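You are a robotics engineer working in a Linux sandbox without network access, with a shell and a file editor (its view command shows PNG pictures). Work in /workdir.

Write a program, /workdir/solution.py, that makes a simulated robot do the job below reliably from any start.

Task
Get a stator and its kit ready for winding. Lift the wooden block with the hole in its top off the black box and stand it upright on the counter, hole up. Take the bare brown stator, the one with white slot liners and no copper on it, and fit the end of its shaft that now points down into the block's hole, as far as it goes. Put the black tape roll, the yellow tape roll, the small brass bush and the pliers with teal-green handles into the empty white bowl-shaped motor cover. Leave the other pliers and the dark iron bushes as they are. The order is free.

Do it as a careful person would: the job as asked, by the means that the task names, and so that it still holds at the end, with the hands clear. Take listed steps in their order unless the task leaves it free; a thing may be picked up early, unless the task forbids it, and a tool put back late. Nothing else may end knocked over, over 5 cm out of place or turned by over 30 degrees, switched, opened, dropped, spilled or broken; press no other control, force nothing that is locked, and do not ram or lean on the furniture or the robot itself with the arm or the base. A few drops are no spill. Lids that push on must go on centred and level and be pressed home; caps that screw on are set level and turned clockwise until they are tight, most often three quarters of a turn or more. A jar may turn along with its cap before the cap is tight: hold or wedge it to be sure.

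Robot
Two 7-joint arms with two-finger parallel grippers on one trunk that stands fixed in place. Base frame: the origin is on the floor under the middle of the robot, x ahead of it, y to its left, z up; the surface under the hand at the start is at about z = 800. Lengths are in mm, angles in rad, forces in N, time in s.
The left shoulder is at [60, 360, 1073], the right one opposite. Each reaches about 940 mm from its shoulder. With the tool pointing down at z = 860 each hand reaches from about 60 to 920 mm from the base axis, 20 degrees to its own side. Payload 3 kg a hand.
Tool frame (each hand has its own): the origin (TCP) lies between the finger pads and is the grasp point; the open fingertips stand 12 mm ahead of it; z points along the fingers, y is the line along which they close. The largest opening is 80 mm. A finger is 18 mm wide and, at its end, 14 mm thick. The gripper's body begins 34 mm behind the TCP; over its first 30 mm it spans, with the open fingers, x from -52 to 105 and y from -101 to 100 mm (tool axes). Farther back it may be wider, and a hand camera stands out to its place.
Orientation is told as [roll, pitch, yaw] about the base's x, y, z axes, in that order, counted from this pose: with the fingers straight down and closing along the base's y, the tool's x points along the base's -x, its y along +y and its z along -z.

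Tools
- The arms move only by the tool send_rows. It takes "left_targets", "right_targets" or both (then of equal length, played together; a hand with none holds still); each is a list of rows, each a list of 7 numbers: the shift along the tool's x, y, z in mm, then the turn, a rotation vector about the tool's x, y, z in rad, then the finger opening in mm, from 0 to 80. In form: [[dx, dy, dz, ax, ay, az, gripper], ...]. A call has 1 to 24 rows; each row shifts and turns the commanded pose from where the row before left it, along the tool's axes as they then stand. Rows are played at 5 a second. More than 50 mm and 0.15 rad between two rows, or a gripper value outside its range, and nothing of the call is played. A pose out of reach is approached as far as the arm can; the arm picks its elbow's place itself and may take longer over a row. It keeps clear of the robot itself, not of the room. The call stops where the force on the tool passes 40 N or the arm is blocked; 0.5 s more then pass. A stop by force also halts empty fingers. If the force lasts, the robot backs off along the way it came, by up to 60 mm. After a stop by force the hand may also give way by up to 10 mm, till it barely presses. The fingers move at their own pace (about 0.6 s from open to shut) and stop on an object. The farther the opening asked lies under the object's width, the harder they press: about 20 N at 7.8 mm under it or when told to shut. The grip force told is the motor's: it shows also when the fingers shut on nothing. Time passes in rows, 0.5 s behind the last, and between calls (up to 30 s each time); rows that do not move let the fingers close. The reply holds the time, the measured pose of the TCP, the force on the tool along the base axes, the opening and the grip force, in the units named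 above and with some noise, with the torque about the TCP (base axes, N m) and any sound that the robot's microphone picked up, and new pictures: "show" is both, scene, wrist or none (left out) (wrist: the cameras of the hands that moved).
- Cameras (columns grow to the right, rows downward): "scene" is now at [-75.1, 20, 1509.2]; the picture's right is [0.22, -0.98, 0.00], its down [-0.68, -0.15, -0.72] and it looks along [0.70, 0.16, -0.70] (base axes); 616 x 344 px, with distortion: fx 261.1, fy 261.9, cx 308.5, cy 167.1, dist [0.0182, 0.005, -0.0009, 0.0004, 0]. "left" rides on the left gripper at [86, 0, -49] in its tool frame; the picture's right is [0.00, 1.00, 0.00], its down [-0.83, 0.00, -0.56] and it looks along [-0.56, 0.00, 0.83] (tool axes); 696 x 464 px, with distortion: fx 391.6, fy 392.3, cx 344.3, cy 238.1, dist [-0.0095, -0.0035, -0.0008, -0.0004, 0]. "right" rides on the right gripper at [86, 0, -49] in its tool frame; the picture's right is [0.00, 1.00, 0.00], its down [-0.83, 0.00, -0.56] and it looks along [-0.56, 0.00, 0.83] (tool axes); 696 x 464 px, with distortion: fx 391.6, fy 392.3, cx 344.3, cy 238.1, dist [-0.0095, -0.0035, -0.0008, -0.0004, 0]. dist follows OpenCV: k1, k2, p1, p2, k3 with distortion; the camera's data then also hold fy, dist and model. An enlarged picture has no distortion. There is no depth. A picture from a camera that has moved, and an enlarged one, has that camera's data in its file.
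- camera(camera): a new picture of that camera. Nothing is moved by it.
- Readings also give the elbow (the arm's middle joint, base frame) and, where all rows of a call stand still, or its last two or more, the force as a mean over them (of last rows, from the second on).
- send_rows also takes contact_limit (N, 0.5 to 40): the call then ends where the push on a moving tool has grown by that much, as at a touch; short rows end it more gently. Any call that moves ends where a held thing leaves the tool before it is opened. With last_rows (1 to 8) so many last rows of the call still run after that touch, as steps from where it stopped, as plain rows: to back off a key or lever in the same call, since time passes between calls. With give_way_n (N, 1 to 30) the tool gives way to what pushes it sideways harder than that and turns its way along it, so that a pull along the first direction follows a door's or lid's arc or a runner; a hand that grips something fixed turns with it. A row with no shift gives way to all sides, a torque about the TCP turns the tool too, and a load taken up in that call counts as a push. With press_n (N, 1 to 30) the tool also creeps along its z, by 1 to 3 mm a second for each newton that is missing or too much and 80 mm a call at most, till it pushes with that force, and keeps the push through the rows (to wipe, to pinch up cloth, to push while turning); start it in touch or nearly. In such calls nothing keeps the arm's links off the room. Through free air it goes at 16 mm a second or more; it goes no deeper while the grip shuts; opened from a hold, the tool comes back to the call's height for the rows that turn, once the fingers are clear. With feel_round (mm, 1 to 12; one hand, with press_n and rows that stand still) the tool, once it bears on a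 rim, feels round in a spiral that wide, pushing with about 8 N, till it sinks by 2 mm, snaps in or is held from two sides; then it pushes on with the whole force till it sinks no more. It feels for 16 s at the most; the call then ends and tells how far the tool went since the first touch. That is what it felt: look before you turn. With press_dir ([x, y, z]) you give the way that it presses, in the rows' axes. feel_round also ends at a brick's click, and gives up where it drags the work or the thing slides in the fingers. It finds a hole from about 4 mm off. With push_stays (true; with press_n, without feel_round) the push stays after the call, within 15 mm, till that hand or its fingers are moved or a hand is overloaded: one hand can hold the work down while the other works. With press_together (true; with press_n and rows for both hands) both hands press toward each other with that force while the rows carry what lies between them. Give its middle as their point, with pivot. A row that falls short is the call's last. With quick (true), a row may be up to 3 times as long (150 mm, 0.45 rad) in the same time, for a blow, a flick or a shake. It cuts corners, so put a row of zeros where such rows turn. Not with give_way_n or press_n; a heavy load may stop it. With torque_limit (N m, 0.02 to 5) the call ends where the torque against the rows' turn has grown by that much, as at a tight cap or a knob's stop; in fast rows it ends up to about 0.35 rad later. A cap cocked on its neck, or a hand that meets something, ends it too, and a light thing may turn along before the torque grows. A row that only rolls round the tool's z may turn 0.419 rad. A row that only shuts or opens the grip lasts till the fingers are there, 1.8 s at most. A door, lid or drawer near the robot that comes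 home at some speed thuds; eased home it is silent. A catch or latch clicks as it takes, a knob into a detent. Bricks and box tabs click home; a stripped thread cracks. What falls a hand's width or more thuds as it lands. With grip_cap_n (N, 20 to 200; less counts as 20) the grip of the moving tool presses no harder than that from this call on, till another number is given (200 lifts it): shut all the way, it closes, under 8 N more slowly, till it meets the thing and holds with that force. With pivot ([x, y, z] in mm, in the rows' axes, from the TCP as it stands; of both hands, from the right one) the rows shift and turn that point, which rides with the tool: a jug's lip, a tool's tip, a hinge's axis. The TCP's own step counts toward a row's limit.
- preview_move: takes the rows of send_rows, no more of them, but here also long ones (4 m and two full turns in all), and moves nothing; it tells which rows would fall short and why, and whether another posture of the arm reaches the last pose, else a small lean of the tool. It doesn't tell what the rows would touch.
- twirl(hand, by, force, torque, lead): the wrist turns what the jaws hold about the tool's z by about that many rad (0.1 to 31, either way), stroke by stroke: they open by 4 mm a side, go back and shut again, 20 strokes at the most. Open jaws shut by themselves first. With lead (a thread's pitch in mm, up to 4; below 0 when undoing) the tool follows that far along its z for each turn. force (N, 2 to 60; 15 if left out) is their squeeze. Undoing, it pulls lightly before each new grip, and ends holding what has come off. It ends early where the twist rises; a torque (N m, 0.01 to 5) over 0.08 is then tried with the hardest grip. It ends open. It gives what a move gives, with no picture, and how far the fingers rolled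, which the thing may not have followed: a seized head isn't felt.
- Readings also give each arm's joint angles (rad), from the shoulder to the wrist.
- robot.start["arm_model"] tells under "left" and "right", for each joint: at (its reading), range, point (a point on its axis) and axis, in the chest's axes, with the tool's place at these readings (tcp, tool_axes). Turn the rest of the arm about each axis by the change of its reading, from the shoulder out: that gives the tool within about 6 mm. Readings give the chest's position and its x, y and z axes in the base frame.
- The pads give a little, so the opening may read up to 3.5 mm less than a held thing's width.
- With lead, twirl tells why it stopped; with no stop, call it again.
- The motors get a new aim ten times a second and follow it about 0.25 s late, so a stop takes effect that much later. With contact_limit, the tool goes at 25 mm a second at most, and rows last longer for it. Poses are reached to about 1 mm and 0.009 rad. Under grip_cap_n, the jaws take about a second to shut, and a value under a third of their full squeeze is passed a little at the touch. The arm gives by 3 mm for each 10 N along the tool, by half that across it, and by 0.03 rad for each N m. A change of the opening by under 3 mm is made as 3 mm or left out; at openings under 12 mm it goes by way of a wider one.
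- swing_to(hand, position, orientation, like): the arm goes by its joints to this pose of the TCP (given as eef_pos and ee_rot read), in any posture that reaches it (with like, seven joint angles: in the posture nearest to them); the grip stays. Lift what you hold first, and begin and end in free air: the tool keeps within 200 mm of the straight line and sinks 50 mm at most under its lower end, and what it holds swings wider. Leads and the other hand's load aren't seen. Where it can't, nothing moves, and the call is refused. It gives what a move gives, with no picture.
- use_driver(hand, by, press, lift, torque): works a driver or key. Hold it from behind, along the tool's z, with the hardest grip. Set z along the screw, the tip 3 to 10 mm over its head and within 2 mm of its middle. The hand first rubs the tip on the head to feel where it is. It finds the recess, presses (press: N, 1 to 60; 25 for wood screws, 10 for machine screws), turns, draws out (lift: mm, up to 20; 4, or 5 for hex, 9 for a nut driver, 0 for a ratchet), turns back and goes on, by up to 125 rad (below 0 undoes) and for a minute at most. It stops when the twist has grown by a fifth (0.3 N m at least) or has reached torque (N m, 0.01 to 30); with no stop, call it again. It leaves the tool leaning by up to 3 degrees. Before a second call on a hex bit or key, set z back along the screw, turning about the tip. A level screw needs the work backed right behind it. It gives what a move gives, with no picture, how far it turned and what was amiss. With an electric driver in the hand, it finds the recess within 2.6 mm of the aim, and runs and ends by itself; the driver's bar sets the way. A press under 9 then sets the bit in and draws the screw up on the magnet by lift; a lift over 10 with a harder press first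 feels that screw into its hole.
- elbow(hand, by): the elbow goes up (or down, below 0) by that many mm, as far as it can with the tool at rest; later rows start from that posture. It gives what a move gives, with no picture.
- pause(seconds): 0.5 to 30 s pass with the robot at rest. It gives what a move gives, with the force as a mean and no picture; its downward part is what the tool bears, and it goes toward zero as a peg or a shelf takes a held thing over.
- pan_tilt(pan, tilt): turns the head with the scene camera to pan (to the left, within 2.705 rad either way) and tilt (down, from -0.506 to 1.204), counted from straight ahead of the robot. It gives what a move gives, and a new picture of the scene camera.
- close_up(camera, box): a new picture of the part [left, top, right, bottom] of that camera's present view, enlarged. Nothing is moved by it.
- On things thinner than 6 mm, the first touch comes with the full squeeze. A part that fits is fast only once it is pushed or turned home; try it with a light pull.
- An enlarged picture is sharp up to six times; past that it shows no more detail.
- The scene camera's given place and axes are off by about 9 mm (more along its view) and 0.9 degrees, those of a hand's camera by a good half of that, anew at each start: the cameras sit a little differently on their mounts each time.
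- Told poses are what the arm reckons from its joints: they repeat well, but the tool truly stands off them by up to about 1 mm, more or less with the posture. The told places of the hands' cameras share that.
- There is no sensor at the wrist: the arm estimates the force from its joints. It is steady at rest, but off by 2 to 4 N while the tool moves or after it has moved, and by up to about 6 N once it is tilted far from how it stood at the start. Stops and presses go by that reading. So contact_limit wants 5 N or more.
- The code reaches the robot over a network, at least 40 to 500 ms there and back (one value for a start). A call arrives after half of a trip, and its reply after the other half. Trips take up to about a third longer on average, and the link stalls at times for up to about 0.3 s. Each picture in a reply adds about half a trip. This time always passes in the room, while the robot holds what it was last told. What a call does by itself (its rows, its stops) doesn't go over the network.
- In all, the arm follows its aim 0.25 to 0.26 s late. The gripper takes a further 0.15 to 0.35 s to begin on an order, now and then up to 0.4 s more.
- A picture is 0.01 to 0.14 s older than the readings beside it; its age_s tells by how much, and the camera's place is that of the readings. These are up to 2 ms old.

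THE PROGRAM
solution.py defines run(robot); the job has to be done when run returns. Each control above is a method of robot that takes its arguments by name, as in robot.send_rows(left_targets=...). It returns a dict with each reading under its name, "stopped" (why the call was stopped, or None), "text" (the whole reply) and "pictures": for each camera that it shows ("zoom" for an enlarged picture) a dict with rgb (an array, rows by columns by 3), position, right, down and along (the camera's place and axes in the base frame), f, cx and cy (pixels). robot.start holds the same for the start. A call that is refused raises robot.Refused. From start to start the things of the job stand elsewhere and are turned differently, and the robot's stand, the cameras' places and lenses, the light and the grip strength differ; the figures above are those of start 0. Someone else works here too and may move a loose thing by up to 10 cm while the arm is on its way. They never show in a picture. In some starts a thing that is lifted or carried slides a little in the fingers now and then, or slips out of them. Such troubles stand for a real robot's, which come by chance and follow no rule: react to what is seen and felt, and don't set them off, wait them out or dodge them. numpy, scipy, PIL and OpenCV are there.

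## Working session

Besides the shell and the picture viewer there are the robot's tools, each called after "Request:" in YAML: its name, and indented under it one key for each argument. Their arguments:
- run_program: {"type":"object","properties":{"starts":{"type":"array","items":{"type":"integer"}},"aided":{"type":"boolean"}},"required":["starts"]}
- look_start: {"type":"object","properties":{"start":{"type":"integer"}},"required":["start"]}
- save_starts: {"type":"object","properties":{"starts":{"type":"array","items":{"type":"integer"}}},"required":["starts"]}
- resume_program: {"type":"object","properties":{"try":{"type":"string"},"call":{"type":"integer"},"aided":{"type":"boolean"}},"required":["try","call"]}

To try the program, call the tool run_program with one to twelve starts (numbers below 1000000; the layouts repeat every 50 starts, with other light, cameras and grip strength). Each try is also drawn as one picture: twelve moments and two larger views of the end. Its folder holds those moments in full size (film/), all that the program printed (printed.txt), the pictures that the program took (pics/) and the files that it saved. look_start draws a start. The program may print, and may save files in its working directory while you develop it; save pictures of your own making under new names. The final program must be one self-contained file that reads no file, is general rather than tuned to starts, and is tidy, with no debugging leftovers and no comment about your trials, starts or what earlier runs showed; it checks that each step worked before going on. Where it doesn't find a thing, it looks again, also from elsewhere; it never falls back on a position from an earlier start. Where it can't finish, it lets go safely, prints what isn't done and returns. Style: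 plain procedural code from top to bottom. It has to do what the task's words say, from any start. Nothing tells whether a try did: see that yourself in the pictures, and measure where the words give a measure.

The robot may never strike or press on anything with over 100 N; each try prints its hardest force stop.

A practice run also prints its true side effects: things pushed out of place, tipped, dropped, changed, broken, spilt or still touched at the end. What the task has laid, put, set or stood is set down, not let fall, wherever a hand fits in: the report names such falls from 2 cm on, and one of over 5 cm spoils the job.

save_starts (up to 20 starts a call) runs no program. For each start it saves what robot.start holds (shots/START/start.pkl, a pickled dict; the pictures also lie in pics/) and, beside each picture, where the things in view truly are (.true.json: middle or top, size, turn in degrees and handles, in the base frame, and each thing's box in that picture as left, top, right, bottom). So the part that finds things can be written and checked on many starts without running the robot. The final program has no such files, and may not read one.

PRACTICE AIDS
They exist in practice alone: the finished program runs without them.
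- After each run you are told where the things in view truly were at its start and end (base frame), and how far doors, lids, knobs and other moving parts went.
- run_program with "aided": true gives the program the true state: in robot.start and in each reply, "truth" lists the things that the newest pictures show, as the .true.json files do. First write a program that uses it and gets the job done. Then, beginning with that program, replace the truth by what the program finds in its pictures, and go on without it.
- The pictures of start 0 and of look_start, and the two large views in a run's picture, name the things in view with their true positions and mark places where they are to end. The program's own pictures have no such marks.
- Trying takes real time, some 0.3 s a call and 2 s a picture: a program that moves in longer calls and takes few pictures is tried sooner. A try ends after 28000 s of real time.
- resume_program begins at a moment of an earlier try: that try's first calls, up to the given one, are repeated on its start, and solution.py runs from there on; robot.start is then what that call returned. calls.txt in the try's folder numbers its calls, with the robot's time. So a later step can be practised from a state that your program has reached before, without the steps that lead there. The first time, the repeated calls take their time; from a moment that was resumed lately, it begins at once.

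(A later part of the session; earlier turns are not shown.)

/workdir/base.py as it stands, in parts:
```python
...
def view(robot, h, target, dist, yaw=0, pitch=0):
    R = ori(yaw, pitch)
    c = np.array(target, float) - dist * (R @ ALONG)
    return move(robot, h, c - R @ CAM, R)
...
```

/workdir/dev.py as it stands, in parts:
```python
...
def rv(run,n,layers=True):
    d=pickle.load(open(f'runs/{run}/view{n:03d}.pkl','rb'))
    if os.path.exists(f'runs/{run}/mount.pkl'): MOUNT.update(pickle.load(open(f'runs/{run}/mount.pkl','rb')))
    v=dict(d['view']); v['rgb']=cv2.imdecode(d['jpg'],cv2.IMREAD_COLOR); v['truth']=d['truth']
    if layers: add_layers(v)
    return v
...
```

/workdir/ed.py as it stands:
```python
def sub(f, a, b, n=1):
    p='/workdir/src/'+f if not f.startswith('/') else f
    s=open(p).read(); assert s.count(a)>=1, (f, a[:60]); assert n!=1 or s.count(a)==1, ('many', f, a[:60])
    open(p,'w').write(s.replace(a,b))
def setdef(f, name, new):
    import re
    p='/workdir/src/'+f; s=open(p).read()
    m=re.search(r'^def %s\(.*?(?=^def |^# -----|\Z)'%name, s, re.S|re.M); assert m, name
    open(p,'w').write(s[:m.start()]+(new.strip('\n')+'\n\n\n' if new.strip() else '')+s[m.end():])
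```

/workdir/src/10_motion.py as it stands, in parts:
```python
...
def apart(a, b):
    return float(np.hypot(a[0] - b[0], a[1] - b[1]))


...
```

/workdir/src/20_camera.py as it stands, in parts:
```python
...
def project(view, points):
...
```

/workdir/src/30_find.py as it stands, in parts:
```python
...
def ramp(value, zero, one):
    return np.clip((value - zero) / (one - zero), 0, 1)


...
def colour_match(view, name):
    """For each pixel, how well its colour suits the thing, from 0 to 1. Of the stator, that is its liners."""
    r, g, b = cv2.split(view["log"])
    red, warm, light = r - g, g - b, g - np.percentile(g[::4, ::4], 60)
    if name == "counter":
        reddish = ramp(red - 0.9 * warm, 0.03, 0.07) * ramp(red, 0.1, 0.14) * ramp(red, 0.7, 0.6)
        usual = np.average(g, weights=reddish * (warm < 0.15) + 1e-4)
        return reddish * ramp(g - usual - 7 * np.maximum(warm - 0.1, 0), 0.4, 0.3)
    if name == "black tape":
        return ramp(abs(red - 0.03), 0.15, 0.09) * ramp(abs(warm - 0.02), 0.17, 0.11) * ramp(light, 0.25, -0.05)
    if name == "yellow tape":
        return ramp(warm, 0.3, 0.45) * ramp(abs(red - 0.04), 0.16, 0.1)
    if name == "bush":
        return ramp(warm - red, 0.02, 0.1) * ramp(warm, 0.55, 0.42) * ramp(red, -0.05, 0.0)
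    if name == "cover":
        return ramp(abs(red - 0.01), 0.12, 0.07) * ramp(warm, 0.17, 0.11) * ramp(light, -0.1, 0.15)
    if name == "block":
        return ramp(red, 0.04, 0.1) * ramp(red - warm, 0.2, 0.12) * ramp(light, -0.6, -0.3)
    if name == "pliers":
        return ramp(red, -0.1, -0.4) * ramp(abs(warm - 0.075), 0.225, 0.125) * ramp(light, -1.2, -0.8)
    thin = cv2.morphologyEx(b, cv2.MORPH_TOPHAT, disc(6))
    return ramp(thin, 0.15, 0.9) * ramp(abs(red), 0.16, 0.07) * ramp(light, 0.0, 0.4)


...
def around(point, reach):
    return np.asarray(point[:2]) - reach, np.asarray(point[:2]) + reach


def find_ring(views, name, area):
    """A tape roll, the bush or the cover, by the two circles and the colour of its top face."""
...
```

View /workdir/v/s.png

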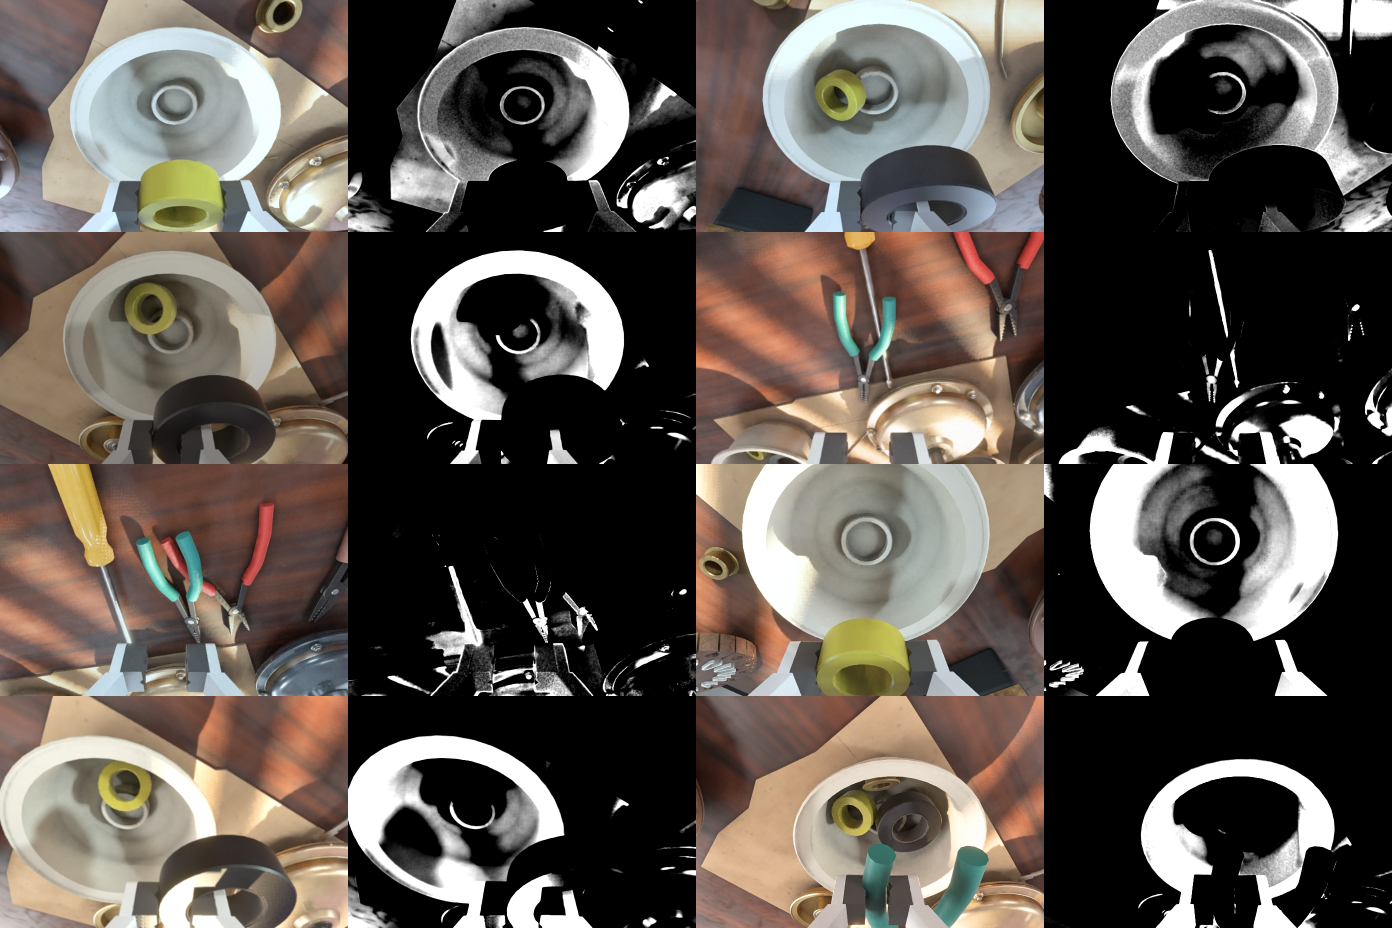

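```bash
cd /workdir && python3 - <<'P'
from ed import *
sub('30_find.py','return ramp(abs(red - 0.01), 0.12, 0.07) * ramp(warm, 0.17, 0.11)','return ramp(abs(red + 0.02), 0.15, 0.1) * ramp(warm, 0.19, 0.13)')
P
cat > t11.py <<'P'
exec(open('dev.py').read())
import re
R=[]
for d in sorted(glob.glob('runs/01[256]_start*')):
    run=d.split('/')[1]
    for l in open(d+'/log.txt'):
        m=re.search(r'find \[\[view(\d+)\],cover\]',l)
        if m:
            v=rv(run,int(m.group(1))); T=[t for t in v['truth'] if t['name']=='spare cover']
            if not T: continue
            c=np.array(T[0]['top']); r=find_ring([v],'cover',around(c,110))
            _p=peak
            def peak(score,grid):
                return _p(np.where(np.hypot(*(grid-c).T[:2]).T<22,0,score),grid)
            f=find_ring([v],'cover',around(c,110)); peak=_p
            R.append((r['score'],apart(r['at'],c),f['score'],apart(f['at'],c)))
R=np.array(R); print(len(R)); print(np.sort(R[:,0])[:14]); print(np.sort(R[:,1])[-8:]); print(R[np.argsort(R[:,2])[-6:]])
P
python3 t11.py; cat > t12.py <<'P'
exec(open('dev.py').read())
import re
rows=[]
for run in ['016_start6','016_start27','016_start22','015_start14','016_start8','012_start1']:
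    L=open(f'runs/{run}/log.txt').read()
    a,b=map(int,re.findall(r'find \[\[view(\d+),view(\d+)\],pliers\]',L)[-1]); row=[]
    for n in range(a,b+1):
        v=rv(run,n); c=[t for t in v['truth'] if t['name']=='teal nose pliers'][0]['centre']
        x,y=project(v,np.array(c,float)).astype(int); sl=np.s_[max(y-85,0):max(y-85,0)+170,x-85:x+85]
        m=(255*np.dstack([colour_match(v,k) for k in ('black tape','yellow tape','bush')])).astype(np.uint8)
        row+=[cv2.resize(v['rgb'][...,::-1][sl],(240,240)),cv2.resize(m[sl],(240,240))]
    rows.append(np.hstack(row))
cv2.imwrite('v/s.png',np.vstack(rows))
P
python3 t12.py
```

```text
192
[0.01 0.1  0.11 0.14 0.15 0.19 0.19 0.19 0.19 0.2  0.21 0.21 0.21 0.22]
[  3.81   4.12   4.27   4.3    4.61   4.72   8.9  135.48]
[[ 0.44  1.8   0.15 23.26]
 [ 0.46  1.8   0.15 22.15]
 [ 0.53  1.41  0.15 28.41]
 [ 0.5   1.12  0.16 23.12]
 [ 0.57  1.5   0.16 23.63]
 [ 0.47  0.    0.17 24.63]]
```

View /workdir/v/s.png

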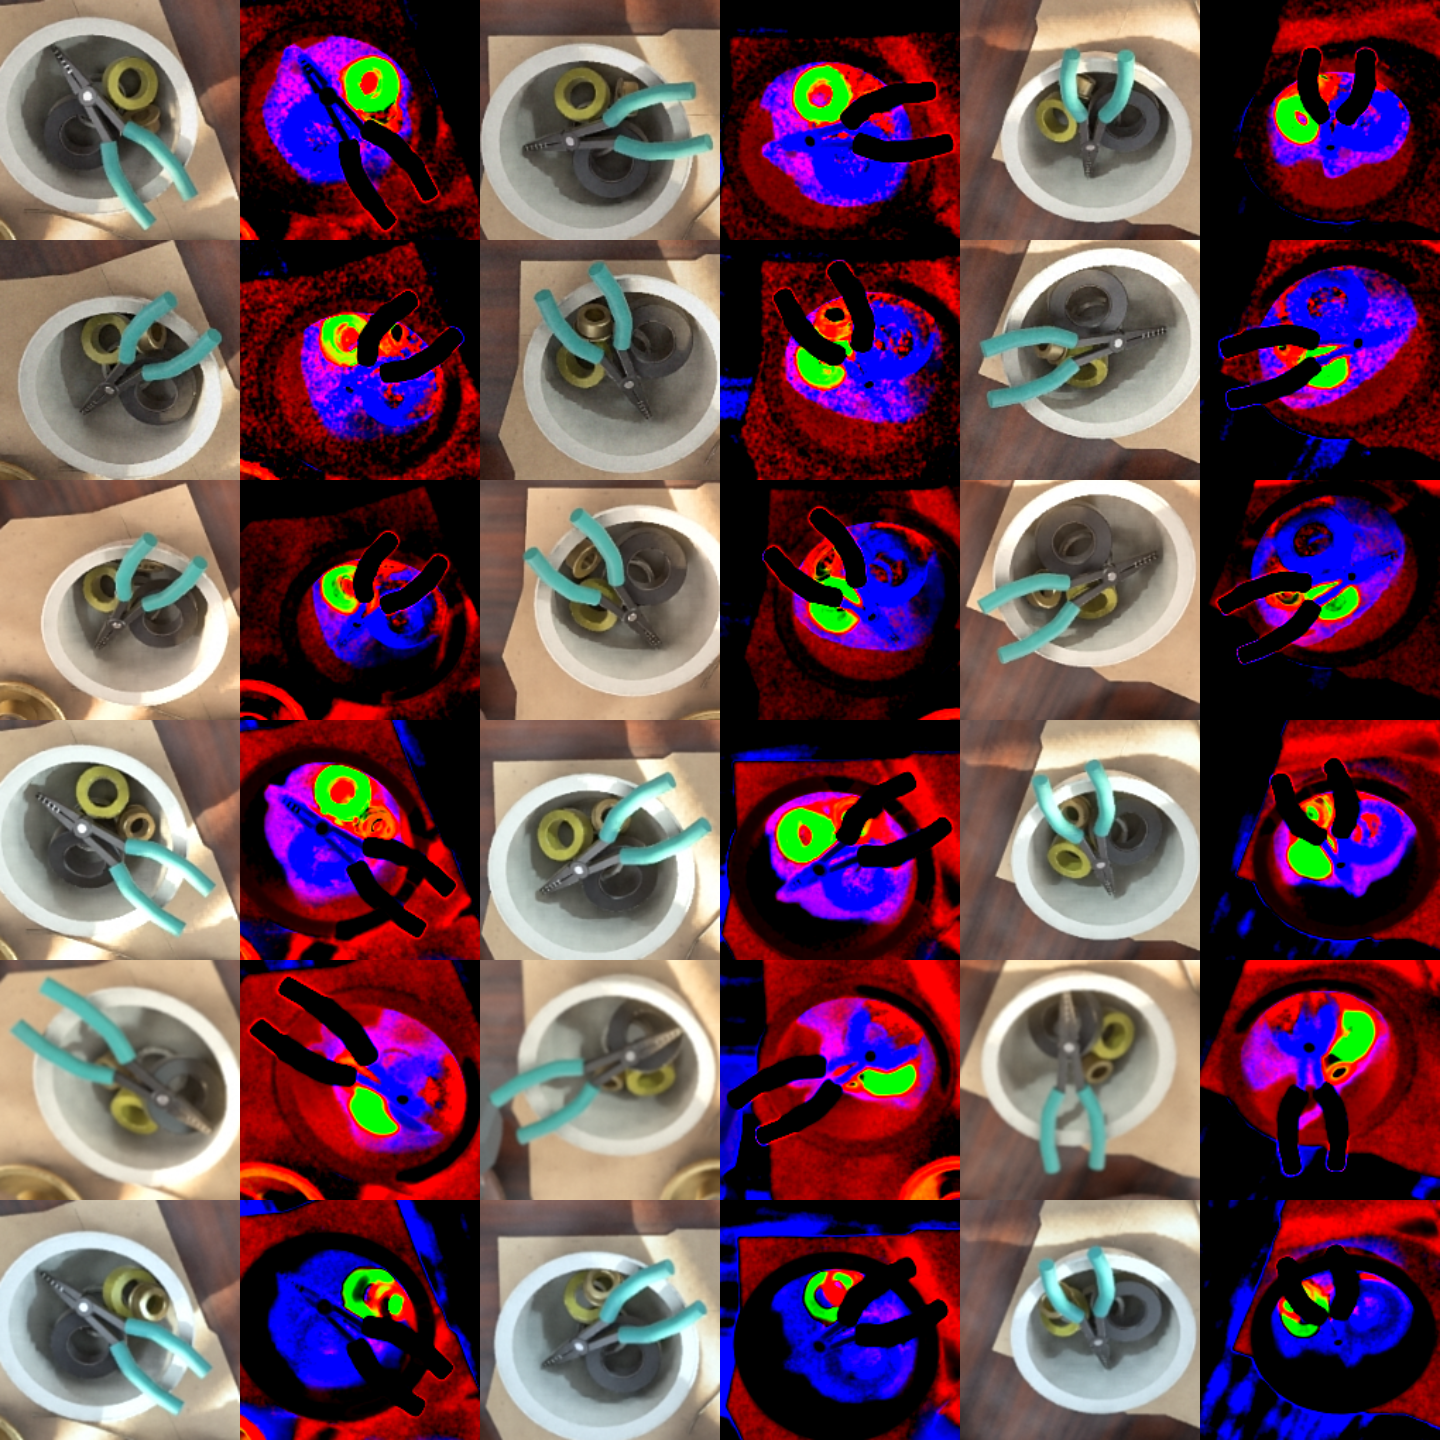

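```bash
cd /workdir && wc -l src/*.py && cat build.sh && cat src/00_head.py src/10_motion.py src/20_camera.py
```

```text
   61 src/00_head.py
  146 src/10_motion.py
  131 src/20_camera.py
  262 src/30_find.py
  104 src/40_room.py
  121 src/50_look.py
  377 src/60_job.py
 1202 total
#!/bin/bash
cd /workdir
python3 - "$1" <<'P'
import glob,sys
s='\n\n\n'.join(open(f).read().strip('\n') for f in sorted(glob.glob('src/*.py')))+'\n'
if sys.argv[1]!='final': s+=open('debug_tail.py').read()
open('solution.py','w').write(s); compile(s,'solution.py','exec')
P
mkdir -p /tmp/chk && cd /tmp/chk && python3 -c "import runpy; runpy.run_path('/workdir/solution.py'); print('build ok')"; python3 -m pyflakes /workdir/solution.py 2>/dev/null | head
"""Stand the block on the counter, seat the bare stator in it and put the kit into the white cover."""
import itertools

import cv2
import numpy as np
from scipy import ndimage
from scipy.optimize import least_squares, minimize
from scipy.spatial.transform import Rotation

COUNTER = 800.0
UP = np.array([0.0, 0.0, 1.0])
FINGERS_DOWN = np.diag([-1.0, 1.0, -1.0])
SIDE = {"left": 1, "right": -1}
OTHER = {"left": "right", "right": "left"}
SHOULDER = {hand: np.array([60.0, 360.0 * side, 1073.0]) for hand, side in SIDE.items()}
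FINGERTIP = 12.0
CAMERA_PLACE = np.array([86.0, 0.0, -49.0])
CAMERA_SLANT = 0.595
PAD_CORNER = np.array([9.0, 49.0, 9.6])
WORK_AREA = ((200, -480), (1050, 760))
MAP_CELL, MAP_STEP, MAP_LEVELS = 2.5, 6.0, 32

BLOCK_HALF = np.array([80.0, 60.0, 50.0])
BOX_HEIGHT = 55.0
HOLE_RADIUS = 12.0
CORE_RADIUS, CORE_THICKNESS = 76.0, 20.5
SHAFT_ABOVE, SHAFT_BELOW = 84.5, 60.5
STATOR_LEAN = 0.54
# One side of a slot liner: distance from the shaft, and half its width there.
LINERS, LINER = 14, ((35.1, 1.0), (38.2, 2.8), (42.4, 3.7), (46.5, 4.6), (50.6, 5.5), (53.2, 3.5))
# Rings: inner and outer radius of the top face, and its height over the counter.
RINGS = {"black tape": (16.5, 30.0, 18.0), "yellow tape": (11.7, 20.0, 18.0),
         "bush": (7.6, 13.0, 14.0), "cover": (61.0, 74.5, 63.0)}
# The middle line of a pliers' handle, from the widest place: x toward the nose, y across.
HANDLE_LINE = np.array([[-27, 19.2], [-12, 20.3], [0, 20.5], [10, 20.0], [20, 17.8], [32, 13.6], [43, 9.7]])
HANDLE_RADIUS, RIVET, NOSE = 5.8, 85.0, 125.0
PLIERS_ANGLES = ("yaw", "pitch", "roll", "spread")

KIT = ("yellow tape", "black tape", "bush", "pliers")
# How wide the fingers open to take each thing, and the least and most they read when they hold it.
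GRIPS = {"yellow tape": (54, 36, 43), "black tape": (26, 10, 19), "bush": (46, 22, 34),
         "pliers": (22, 7, 16), "block": (58, 44, 54), "stator": (50, 12, 19)}
# Where each ring goes in the cover: its angle from the pliers' nose and its distance from the middle.
BERTHS = {"yellow tape": (-1.57, 24.0), "black tape": (1.57, 21.5), "bush": (-2.9, 31.0)}
LEAST_SCORE = {"yellow tape": 0.2, "black tape": 0.2, "bush": 0.25, "cover": 0.18,
               "pliers": 0.45, "block": 0.22, "stator": 0.14}
# The views of a look round: hand, target (x from the counter's near edge, y), yaw and slant.
ROUND = (("right", 180, -120, -1.2, 0.45), ("right", 300, -200, 0.0, 0.25), ("right", 190, 90, 0.0, 0.05),
         ("right", 360, 30, 0.0, 0.55), ("right", 240, 100, 1.5, 0.5), ("right", 150, -60, 2.7, 0.4),
         ("left", 190, 400, 0.0, 0.1), ("left", 180, 380, 1.4, 0.45), ("left", 230, 170, 0.0, 0.05),
         ("left", 360, 270, 0.0, 0.55), ("left", 260, 150, -1.5, 0.5), ("left", 150, 260, -2.7, 0.4))

NOW = {}
OPENING = {}
MOUNT = {}
ROOM = {}
THINGS = {}
LAST_SEEN = {}
BLOCKED = []


# ---------------------------------------------------------------- moving the arms

def unit(vector):
    return np.asarray(vector, float) / np.linalg.norm(vector)


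def heading(angle):
    return np.array([np.cos(angle), np.sin(angle), 0.0])


def bearing(vector):
    return float(np.arctan2(vector[1], vector[0]))


def wrapped(angle):
    return (angle + np.pi) % (2 * np.pi) - np.pi


def turn(rotation_vector):
    return Rotation.from_rotvec(rotation_vector).as_matrix()


def at_height(point, z):
    return np.array([point[0], point[1], z], float)


def apart(a, b):
    return float(np.hypot(a[0] - b[0], a[1] - b[1]))


def attitude(yaw, pitch=0.0, roll=0.0):
    return Rotation.from_euler("xyz", [roll, pitch, yaw]).as_matrix()


def tool_axes(yaw, pitch=0.0, roll=0.0):
    return attitude(yaw, pitch, roll) @ FINGERS_DOWN


def lean_of(axis):
    """The rotation vector that takes the vertical to this axis."""
    hinge = np.cross(UP, axis)
    return hinge / max(np.linalg.norm(hinge), 1e-9) * np.arccos(np.clip(axis[2], -1, 1))


def tool_pose(hand):
    roll, pitch, yaw = NOW[hand + "_ee_rot"]
    return np.array(NOW[hand + "_eef_pos"], float), tool_axes(yaw, pitch, roll)


def note(reply):
    NOW.update(reply)
    return reply


def easy_yaw(hand, position):
    """The yaw at which the last joint stands in the middle of its range."""
    return bearing(position - SHOULDER[hand]) - SIDE[hand] * np.pi / 4


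def coordinates(hand, position, axes):
    """A pose as x, y, z, lean about x, lean about y and a yaw within the last joint's range."""
    lean = lean_of(-axes[:, 2])
    middle = easy_yaw(hand, position)
    yaw = middle + wrapped(bearing(-(turn(-lean) @ axes)[:, 0]) - middle)
    return np.array([*position, lean[0], lean[1], yaw])


def strain(hand, position, axes):
    """Near 0 for an easy pose, rising toward the arm's length and the last joint's ends, infinite past them."""
    flange = position - 207 * axes[:, 2]
    inward = SHOULDER[hand] - flange
    wrist = flange + 88 * unit(inward - (inward @ axes[:, 2]) * axes[:, 2])
    stretch = np.linalg.norm(wrist - SHOULDER[hand])
    twist = abs(coordinates(hand, position, axes)[5] - easy_yaw(hand, position))
    if not (228 < stretch < 710 and twist < 2.68):
        return np.inf
    return 2 * ramp(stretch, 620, 710) ** 2 + ramp(stretch, 280, 228) + 0.1 * twist + ramp(twist, 2.3, 2.68)


def poses_between(hand, start, goal, step, swing):
    begin = coordinates(hand, *start)
    way = coordinates(hand, *goal) - begin
    count = int(max(np.linalg.norm(way[:3]) / step, np.linalg.norm(way[3:]) / swing) + 0.999)
    return [(c[:3], turn([c[3], c[4], 0]) @ tool_axes(c[5])) for c in np.linspace(begin, begin + way, count + 1)[1:]]


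def rows_through(hand, poses, step, swing):
    """Rows that take the tool from where it stands through the poses."""
    path = [tool_pose(hand)]
    for goal in poses:
        path += poses_between(hand, path[-1], goal, step, swing)
    return [[float(v) for v in (*(axes.T @ (new_position - position)),
                                *Rotation.from_matrix(axes.T @ new_axes).as_rotvec(), OPENING[hand])]
            for (position, axes), (new_position, new_axes) in zip(path, path[1:])]


def move(robot, hand, poses, step=40.0, swing=0.13, **options):
    """Move through the poses; returns why the arm stopped early, or None."""
    rows = rows_through(hand, poses, step, swing)
    for first in range(0, len(rows), 24):
        try:
            stop = note(robot.send_rows(**{hand + "_targets": rows[first:first + 24]}, **options))["stopped"]
        except robot.Refused as refusal:
            return f"refused: {refusal}"
        if stop:
            if "left the tool" in stop:
                set_fingers(robot, hand, 0)
            return stop
    return None


def shifted(pose, by):
    return pose[0] + by, pose[1]


def short_of(hand, pose):
    position, axes = tool_pose(hand)
    return np.linalg.norm(position - pose[0]) + 30 * Rotation.from_matrix(axes.T @ pose[1]).magnitude()


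def settle(robot, hand, pose):
    """Take out what a long move has left over; tells whether the tool is there."""
    for _ in range(3):
        if short_of(hand, pose) < 1.0 or short_of(hand, pose) > 25 or move(robot, hand, [pose]):
            break
    return short_of(hand, pose) < 3.0


def feel_to(robot, hand, pose, force):
    """Go slowly to the pose or till a touch, which has to repeat to count; returns the way that is left."""
    for _ in range(4):
        before = tool_pose(hand)
        stop = move(robot, hand, [pose], step=3.6, contact_limit=force)
        if not stop or "left the tool" in stop or short_of(hand, before) < 2.5:
            break
    return np.linalg.norm(tool_pose(hand)[0] - pose[0])


def set_fingers(robot, hand, opening):
    OPENING[hand] = float(min(opening, 80))
    note(robot.send_rows(**{hand + "_targets": [[0, 0, 0, 0, 0, 0, OPENING[hand]]] * 3}))
    return NOW[hand + "_finger_gap"]


def holds(hand):
    return OPENING[hand] == 0 and NOW[hand + "_finger_gap"] > 4
# ---------------------------------------------------------------- pictures

def camera_pose(view):
    mount = MOUNT[view["hand"]]
    return view["eye"] + view["axes"] @ mount[:3], view["axes"] @ turn(mount[3:])


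def project(view, points):
    eye, axes = camera_pose(view)
    seen = (points - eye) @ axes
    depth = np.maximum(seen[..., 2], 1.0)
    x, y = np.clip(seen[..., 0] / depth, -2, 2), np.clip(seen[..., 1] / depth, -2, 2)
    k1, k2, p1, p2 = view["dist"][:4]
    r = x * x + y * y
    bulge = 1 + k1 * r + k2 * r * r
    bent = np.stack([x * bulge + 2 * p1 * x * y + p2 * (r + 2 * x * x),
                     y * bulge + 2 * p2 * x * y + p1 * (r + 2 * y * y)], -1)
    return (bent * view["focal"] + view["centre"]).astype(np.float32)


def warp(view, layer, grid):
    """A layer of the view's picture as it falls on a grid of points."""
    return cv2.remap(layer, project(view, grid), None, cv2.INTER_LINEAR)


def level_grid(low, high, z, cell):
    x, y = np.meshgrid(np.arange(low[0], high[0], cell), np.arange(low[1], high[1], cell), indexing="ij")
    return np.stack([x, y, np.full(x.shape, z)], -1).astype(float)


def make_view(hand, picture, tool, opening):
    rgb = np.asarray(picture["rgb"])
    view = {"hand": hand, "tool": tool, "opening": opening, "rgb": rgb,
            "log": np.log(cv2.GaussianBlur(rgb.astype(np.float32), (0, 0), 0.7) + 8),
            "eye": np.array(picture["position"], float),
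            "axes": np.array([picture["right"], picture["down"], picture["along"]], float).T,
            "focal": np.array([picture["f"], picture.get("fy", picture["f"])]),
            "centre": np.array([picture["cx"], picture["cy"]]),
            "dist": picture.get("dist", np.zeros(5))}
    view["room"] = past_fingers(view)
    return view


def past_fingers(view):
    """1 where the picture shows the room, 0 where it shows the fingers."""
    position, axes = view["tool"]
    mask = np.ones(view["rgb"].shape[:2], np.float32)
    for side in (-1, 1):
        corners = np.array([[x, side * (view["opening"] / 2 + y), z] for x in (-11, 12)
                            for y, z in ((-2, 11), (16, 11), (16, -7), (30, -25), (-2, -30))])
        for part in (corners[[0, 1, 4, 5, 6, 9, 2, 7]], corners[[2, 3, 4, 7, 8, 9]]):
            outline = cv2.convexHull(project(view, position + part @ axes.T))
            cv2.fillConvexPoly(mask, outline.astype(np.int32), 0)
    return mask


def finger_marks(views):
    """Where the outer front corner of each pad is seen, as directions in the camera's axes."""
    position, axes = views[0]["tool"]
    eye, camera_axes = camera_pose(views[0])
    y, z = np.meshgrid(np.arange(-8, 8.01, 0.1), np.arange(-8, 8.01, 0.1), indexing="ij")
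    marks = []
    for side in (-1, 1):
        grid = position + ((PAD_CORNER + np.stack([0 * y, y, z], -1)) * [1, side, 1]) @ axes.T
        pixels = project(views[0], grid)
        strips = np.array([cv2.remap(v["rgb"].mean(2), pixels, None, cv2.INTER_CUBIC) for v in views])
        across = ndimage.gaussian_filter1d(strips[:, :, :40].mean((0, 2)), 4, order=1)
        i = 40 + np.argmax(across[40:-40])
        along = np.abs(ndimage.gaussian_filter1d(strips[:, i - 40:i + 30], 4, axis=2, order=1))
        j = 40 + np.argmax(np.sqrt(along).mean((0, 1))[40:-40])
        marks.append(unit((grid[i, j] - eye) @ camera_axes))
    return np.array(marks)


def shared_features(views):
    """Pairs of views and, for each pair, the directions in which both see the same spot."""
    coarse = level_grid(*WORK_AREA, COUNTER + 20, 10.0)
    sift = cv2.SIFT_create(1500, contrastThreshold=0.02)
    features = []
    for view in views:
        shown = coarse[warp(view, view["room"], coarse) > 0]
        grid = level_grid(shown.min(0), shown.max(0), COUNTER + 20, 1.0)
        pixels = project(view, grid)
        rgb, room = (cv2.remap(view[layer], pixels, None, cv2.INTER_LINEAR) for layer in ("rgb", "room"))
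        grey = cv2.cvtColor(rgb, cv2.COLOR_RGB2GRAY)
        mask = cv2.erode((room > 0.99).astype(np.uint8), np.ones((15, 15)))
        upright = {k.pt: cv2.KeyPoint(*k.pt, k.size, 0, k.response, k.octave)
                   for k in sift.detect(grey, mask) if k.size < 14}
        keys, looks = sift.compute(grey, list(upright.values()))
        spots = np.array([grid[0, 0] + [k.pt[1] - 0.25, k.pt[0] - 0.25, 0] for k in keys])
        features.append((spots, looks))
    pairs, directions = [], []
    for i, j in itertools.combinations(range(len(views)), 2):
        (spots_i, looks_i), (spots_j, looks_j) = features[i], features[j]
        (eye_i, axes_i), (eye_j, axes_j) = camera_pose(views[i]), camera_pose(views[j])
        if min(len(spots_i), len(spots_j)) < 2 or np.linalg.norm(eye_i - eye_j) < 60:
            continue
        for best, second in cv2.BFMatcher().knnMatch(looks_i, looks_j, 2):
            a, b = spots_i[best.queryIdx], spots_j[best.trainIdx]
            if best.distance < 0.75 * second.distance and apart(a, b) < 150:
                pairs.append((i, j))
                directions.append((unit((a - eye_i) @ axes_i), unit((b - eye_j) @ axes_j)))
    return np.array(pairs, int).reshape(-1, 2), np.array(directions).reshape(-1, 2, 3)


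def calibrate(views):
    """Find how each camera sits on its mount: rays to one spot must meet, and the pads lie where they do."""
    pairs, directions = shared_features(views)
    spread = np.array([3, 3, 3, 0.006, 0.006, 0.006])
    own = {hand: [view for view in views if view["hand"] == hand] for hand in SIDE}
    marks = {}

    def misses(x):
        MOUNT.update(zip(SIDE, x.reshape(2, 6) * spread))
        eyes, axes = map(np.array, zip(*[camera_pose(view) for view in views]))
        rays = np.einsum("mkab,mkb->mka", axes[pairs], directions)
        normal = np.cross(rays[:, 0], rays[:, 1])
        gaps = np.sum(normal * (eyes[pairs[:, 1]] - eyes[pairs[:, 0]]), 1) / np.linalg.norm(normal, axis=1)
        parts = [gaps / np.sqrt(1 + (gaps / tolerance) ** 2), x]
        for hand, seen in marks.items():
            position, tool = own[hand][0]["tool"]
            eye, camera_axes = camera_pose(own[hand][0])
            corners = position + (PAD_CORNER * [[1, -1, 1], [1, 1, 1]]) @ tool.T
            parts.append(12 * np.cross((corners - eye) @ camera_axes, seen).ravel())
        return np.concatenate(parts)

    x = np.zeros(12)
    for tolerance in (8.0, 3.0, 1.5, 1.2):
        x = least_squares(misses, x, max_nfev=20).x
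        misses(x)
        marks = {hand: finger_marks(own[hand]) for hand in SIDE if own[hand] and tolerance < 5}
```

```bash
cd /workdir && cat src/30_find.py
```

```text
# ---------------------------------------------------------------- finding the things

def ramp(value, zero, one):
    return np.clip((value - zero) / (one - zero), 0, 1)


def disc(radius):
    size = 2 * int(round(radius)) + 1
    return cv2.getStructuringElement(cv2.MORPH_ELLIPSE, (size, size))


def colour_match(view, name):
    """For each pixel, how well its colour suits the thing, from 0 to 1. Of the stator, that is its liners."""
    r, g, b = cv2.split(view["log"])
    red, warm, light = r - g, g - b, g - np.percentile(g[::4, ::4], 60)
    if name == "counter":
        reddish = ramp(red - 0.9 * warm, 0.03, 0.07) * ramp(red, 0.1, 0.14) * ramp(red, 0.7, 0.6)
        usual = np.average(g, weights=reddish * (warm < 0.15) + 1e-4)
        return reddish * ramp(g - usual - 7 * np.maximum(warm - 0.1, 0), 0.4, 0.3)
    if name == "black tape":
        return ramp(abs(red - 0.03), 0.15, 0.09) * ramp(abs(warm - 0.02), 0.17, 0.11) * ramp(light, 0.25, -0.05)
    if name == "yellow tape":
        return ramp(warm, 0.3, 0.45) * ramp(abs(red - 0.04), 0.16, 0.1)
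    if name == "bush":
        return ramp(warm - red, 0.02, 0.1) * ramp(warm, 0.55, 0.42) * ramp(red, -0.05, 0.0)
    if name == "cover":
        return ramp(abs(red + 0.02), 0.15, 0.1) * ramp(warm, 0.19, 0.13) * ramp(light, -0.1, 0.15)
    if name == "block":
        return ramp(red, 0.04, 0.1) * ramp(red - warm, 0.2, 0.12) * ramp(light, -0.6, -0.3)
    if name == "pliers":
        return ramp(red, -0.1, -0.4) * ramp(abs(warm - 0.075), 0.225, 0.125) * ramp(light, -1.2, -0.8)
    thin = cv2.morphologyEx(b, cv2.MORPH_TOPHAT, disc(6))
    return ramp(thin, 0.15, 0.9) * ramp(abs(red), 0.16, 0.07) * ramp(light, 0.0, 0.4)


def ring_points(radius, step):
    angles = np.linspace(0, 2 * np.pi, int(2 * np.pi * radius / step) + 1, endpoint=False)
    return radius * np.c_[np.cos(angles), np.sin(angles)], angles


def stencil(points, weights, cell):
    """A filter kernel that takes the weighted mean over the points."""
    half = int(np.abs(points).max() / cell) + 1
    kernel = np.zeros((2 * half + 1, 2 * half + 1), np.float32)
    np.add.at(kernel, tuple(np.rint(points / cell).astype(int).T + half), weights)
    return kernel / len(points)


def plan_view(views, name, grid):
    """Means over the views on a level grid: colour match, edge direction (a doubled angle), brightness, sight."""
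    cell = grid[1, 0, 0] - grid[0, 0, 0]
    total = np.zeros((5, *grid.shape[:2]), np.float32)
    for view in views:
        pixels = project(view, grid)
        layers = view["room"], colour_match(view, name), view["log"]
        room, colour, log = (cv2.remap(layer, pixels, None, cv2.INTER_LINEAR) for layer in layers)
        room = cv2.erode(np.floor(room + 0.01), np.ones((5, 5)))
        dx, dy = np.gradient(cv2.GaussianBlur(log, (0, 0), 0.7), cell, axis=(0, 1))
        power = (dx * dx + dy * dy).sum(2)
        power = cv2.dilate(power, np.ones((5, 5))) / 2 + power / 2 + 0.002
        total += room * np.array([colour, (dx * dx - dy * dy).sum(2) / power,
                                  (2 * dx * dy).sum(2) / power, log[..., 1] - 4.5, room])
    return total / np.maximum(total[4], 1 + 0.08 * (len(views) - 1))


def outline_match(plan, points, normals, cell):
    return (cv2.filter2D(plan[1], -1, stencil(points, np.cos(2 * normals), cell), borderType=0)
            + cv2.filter2D(plan[2], -1, stencil(points, np.sin(2 * normals), cell), borderType=0))


def ring_mean(layer, radii, cell):
    points = np.vstack([ring_points(radius, cell / 2)[0] for radius in radii])
    return cv2.filter2D(layer, -1, stencil(points, 1.0, cell), borderType=0)


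def peak(score, grid):
    index = np.unravel_index(np.argmax(score), score.shape)
    return float(score[index]), grid[index]


def around(point, reach):
    return np.asarray(point[:2]) - reach, np.asarray(point[:2]) + reach


def find_ring(views, name, area):
    """A tape roll, the bush or the cover, by the two circles and the colour of its top face."""
    inner, outer, height = RINGS[name]
    for cell in (1.5, 0.5):
        grid = level_grid(np.subtract(area[0], outer), np.add(area[1], outer), COUNTER + height, cell)
        plan = plan_view(views, name, grid)
        hole, rim = (np.maximum(outline_match(plan, *ring_points(r, cell / 2), cell), 0) for r in (inner, outer))
        score = np.sqrt(hole * rim) * ring_mean(plan[0], np.linspace(inner + 1.5, outer - 1.5, 3), cell)
        if name == "cover":
            score /= np.maximum(ring_mean(plan[4], (inner, outer), cell), 0.6) ** 2
        if name == "bush":
            score *= ramp(ring_mean(plan[3], (10,), cell) - ring_mean(plan[3], (2, 5), cell), 0.1, 0.5)
        best, place = peak(cv2.GaussianBlur(score, (0, 0), 0.5 / cell), grid)
        area = around(place, 6)
    return {"score": best, "at": place}


def block_outline(yaw, step):
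    points, normals = [], []
    for quarter in range(4):
        out, along = np.roll(BLOCK_HALF[:2], quarter)
        angle = yaw + quarter * np.pi / 2
        for shift in np.arange(-along + 2, along - 2, step):
            points.append((heading(angle) * out + heading(angle + np.pi / 2) * shift)[:2])
            normals.append(angle)
    return np.array(points), np.array(normals)


def find_block(views, name, area):
    """The block, on the box or on the counter, by the dark hole and the outline of its top."""
    found = []
    for top in (COUNTER + 2 * BLOCK_HALF[2], COUNTER + 2 * BLOCK_HALF[2] + BOX_HEIGHT):
        window = area
        for cell in (1.5, 0.5):
            grid = level_grid(np.subtract(window[0], 105), np.add(window[1], 105), top, cell)
            plan = plan_view(views, name, grid)
            sight = np.maximum(ring_mean(plan[4], (20, 35, 50), cell), 0.4)
            wood = ring_mean(plan[0], (20, 35, 50), cell) / sight - 0.5 * ring_mean(plan[0], (4, 8), cell)
            score = outline_match(plan, *ring_points(HOLE_RADIUS, cell / 2), cell) * np.maximum(wood, 0)
            hole, place = peak(cv2.GaussianBlur(score, (0, 0), 0.5 / cell), grid)
            window = around(place, 0)
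        edges = ndimage.gaussian_filter(plan[1] + 1j * plan[2], 1.5)
        yaws, sides = np.arange(0, np.pi, 0.006), []
        points, normals = block_outline(0.0, 2.0)
        for yaw in yaws:
            spots = (points @ turn(UP * yaw)[:2, :2].T + place[:2] - grid[0, 0, :2]) / cell
            match = ndimage.map_coordinates(edges, spots.T, order=1) * np.exp(-2j * (normals + yaw))
            sides.append(match.real.mean() / max(ndimage.map_coordinates(plan[4], spots.T, order=0).mean(), 0.2))
        found.append({"score": np.sqrt(max(hole * max(sides), 0)), "at": place, "yaw": yaws[np.argmax(sides)]})
    return max(found, key=lambda block: block["score"])


def pixel_values(layer, pixels, outside=0.0):
    flat = pixels.reshape(-1, 2)
    return ndimage.map_coordinates(layer, flat.T[::-1], order=1, cval=outside).reshape(pixels.shape[:-1])


def handle_points(inset, spread, widen=0.0):
    x = np.linspace(HANDLE_LINE[0, 0] + inset, HANDLE_LINE[-1, 0] - inset, 24)
    half = np.c_[x - RIVET, np.interp(x, *HANDLE_LINE.T) + widen, 0 * x] @ attitude(spread / 2) + [RIVET, 0, 0]
    half[:, 0] -= half[0, 0] - x[0]
    return np.vstack([half, half * [1, -1, 1]])


def fit_pliers(views, guess, trust):
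    """Fit the handles into the teal patches; trust is how firmly the guess's height, tilt and spread are kept."""
    first = np.r_[guess["at"], [30 * guess[angle] for angle in PLIERS_ANGLES]]

    def middle_line(x):
        return x[:3] + handle_points(HANDLE_RADIUS - 2, x[6] / 30) @ attitude(*x[3:6] / 30).T

    shown = []
    for view in views:
        sight = pixel_values(view["room"], project(view, middle_line(first))) > 0.5
        if sight.mean() > 0.6:
            eye, axes = camera_pose(view)
            scale = (first[:3] - eye) @ axes[:, 2] / view["focal"][0]
            teal = (colour_match(view, "pliers") > 0.5).astype(np.uint8)
            teal = cv2.morphologyEx(teal, cv2.MORPH_CLOSE, disc(3 / scale))
            inside, outside = (cv2.distanceTransform(mask, cv2.DIST_L2, 0) for mask in (teal, 1 - teal))
            depth = np.clip((inside - outside) * scale, -20, 20)
            shown.append((view, sight, cv2.GaussianBlur(depth, (0, 0), 1.5 / scale)))
    if not shown:
        return {"score": 0.0}

    def depths(x):
        line = middle_line(x)
        return [pixel_values(depth, project(view, line[sight])) for view, sight, depth in shown]

    def misfit(x):
        sunk = max(COUNTER + HANDLE_RADIUS - middle_line(x)[:, 2].min(), 0)
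        misses = np.log1p((HANDLE_RADIUS + 1 - np.concatenate(depths(x))) ** 2 / 25).sum()
        return misses + trust * np.sum((x - first)[[2, 4, 5, 6]] ** 2) + 0.1 * sunk ** 2

    bounds = [(None, None)] * 4 + [(-21, 21), (-25, 25), (0, 18)]
    x = minimize(misfit, first, method="L-BFGS-B", bounds=bounds, options={"eps": 0.02, "maxiter": 40}).x
    return {"score": float(np.median([ramp(depth, 0, 5).mean() for depth in depths(x)])) ** 2, "at": x[:3],
            **dict(zip(PLIERS_ANGLES, x[3:] / 30))}


def find_pliers(views, name, area):
    """The teal pliers by the curves of their handles; "at" is midway between these at their widest."""
    cell, found = 2.0, [{"score": 0.0}]
    for spread, height in itertools.product((0.0, 0.25, 0.5), (12, 40, 70)):
        grid = level_grid(np.subtract(area[0], 60), np.add(area[1], 60), COUNTER + height, cell)
        teal = plan_view(views, name, grid)[0]
        points = np.vstack([handle_points(0, spread, widen) for widen in (-3, 0, 3, -11, 11)])
        weights = np.repeat([1, 1, 1, -0.5, -0.5], len(points) // 5)
        matches = []
        for yaw in np.arange(-np.pi, np.pi, 0.13):
            kernel = stencil((points @ attitude(yaw).T)[:, :2], weights, cell)
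            matches.append((*peak(cv2.filter2D(teal, -1, kernel, borderType=0), grid), yaw))
        match, place, yaw = max(matches, key=lambda m: m[0])
        for roll in (-0.2, 0.2) if match > 0.1 else ():
            found.append(fit_pliers(views, {"at": place, "yaw": yaw, "pitch": 0, "roll": roll, "spread": spread}, 0.001))
        best = max(found, key=lambda pliers: pliers["score"])
        if best["score"] > 0.85:
            break
    return best


def liner_points(spin):
    outline = np.array([[r, side * w, 0] for r, w in LINER for side in (-1, 1)])
    return np.vstack([outline @ turn(UP * (spin + 2 * np.pi * i / LINERS)).T for i in range(LINERS)])


def fit_stator(views, places, leans):
    """Of these poses, take the one where the liners show their rhythm best, and refine it."""
    angles = np.linspace(0, 2 * np.pi, 4 * LINERS, endpoint=False)
    circle = np.array([[heading(a) * r for r in (35, 42, 49)] for a in angles])
    spots = places[:, None, None, None] + np.array([circle @ turn(lean).T for lean in leans])
    blurred = [cv2.GaussianBlur(colour_match(view, "stator"), (0, 0), 1.2) for view in views]
    seen = sum(pixel_values(layer, project(view, spots)).mean(-1) for view, layer in zip(views, blurred))
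    rhythm = seen @ np.exp(1j * LINERS * angles)
    i, j = np.unravel_index(np.argmax(np.abs(rhythm)), rhythm.shape)
    liners, gaps = (liner_points((np.angle(rhythm[i, j]) + shift) / LINERS) for shift in (0, np.pi))

    def whiteness(x, points):
        spots = places[i] + x[:3] + points @ (turn(x[3:] / 40) @ turn(leans[j])).T
        return np.array([pixel_values(layer, project(view, spots)).mean() for view, layer in zip(views, blurred)])

    x = minimize(lambda x: -100 * whiteness(x, liners).mean(), np.zeros(6), method="BFGS",
                 options={"eps": 0.02, "maxiter": 40}).x
    return {"score": float(np.max(whiteness(x, liners) - whiteness(x, gaps))), "at": places[i] + x[:3],
            "axis": turn(x[3:] / 40) @ turn(leans[j]) @ UP}


def find_stator(views, name, area):
    """The bare stator as it lies on its rim and shaft; "at" is the middle of the core's upper face."""
    cell = 2.0
    grid = level_grid(np.subtract(area[0], 70), np.add(area[1], 70), COUNTER + 58, cell)
    white = plan_view(views, name, grid)[0]
    score = ring_mean(white, (34, 39, 44), cell) - 1.5 * ring_mean(white, (18, 62, 68), cell)
    leans = [heading(a) * STATOR_LEAN for a in np.arange(0, 2 * np.pi, np.pi / 12)]
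    found = []
    for _ in range(4):
        place = peak(score, grid)[1]
        score[np.linalg.norm(grid - place, axis=2) < 25] = -1
        found.append(fit_stator(views, level_grid(*around(place, 13), place[2], 2.5).reshape(-1, 3), leans))
    return max(found, key=lambda stator: stator["score"])


def find(views, name, area):
    finder = {"block": find_block, "pliers": find_pliers, "stator": find_stator}.get(name, find_ring)
    thing = finder(views, name, area)
    return thing if thing["score"] > LEAST_SCORE[name] else None


def find_again(view, name, thing):
    """The thing in one close picture, about where and as it was last found."""
    if name == "pliers":
        seen = fit_pliers([view], thing, 0.3)
    elif name == "stator":
        places = level_grid(*around(thing["at"], 8), thing["at"][2], 2.0).reshape(-1, 3)
        seen = fit_stator([view], places, [lean_of(thing["axis"])])
    else:
        return find([view], name, around(thing["at"], 30))
    return seen if seen["score"] > LEAST_SCORE[name] else None
```

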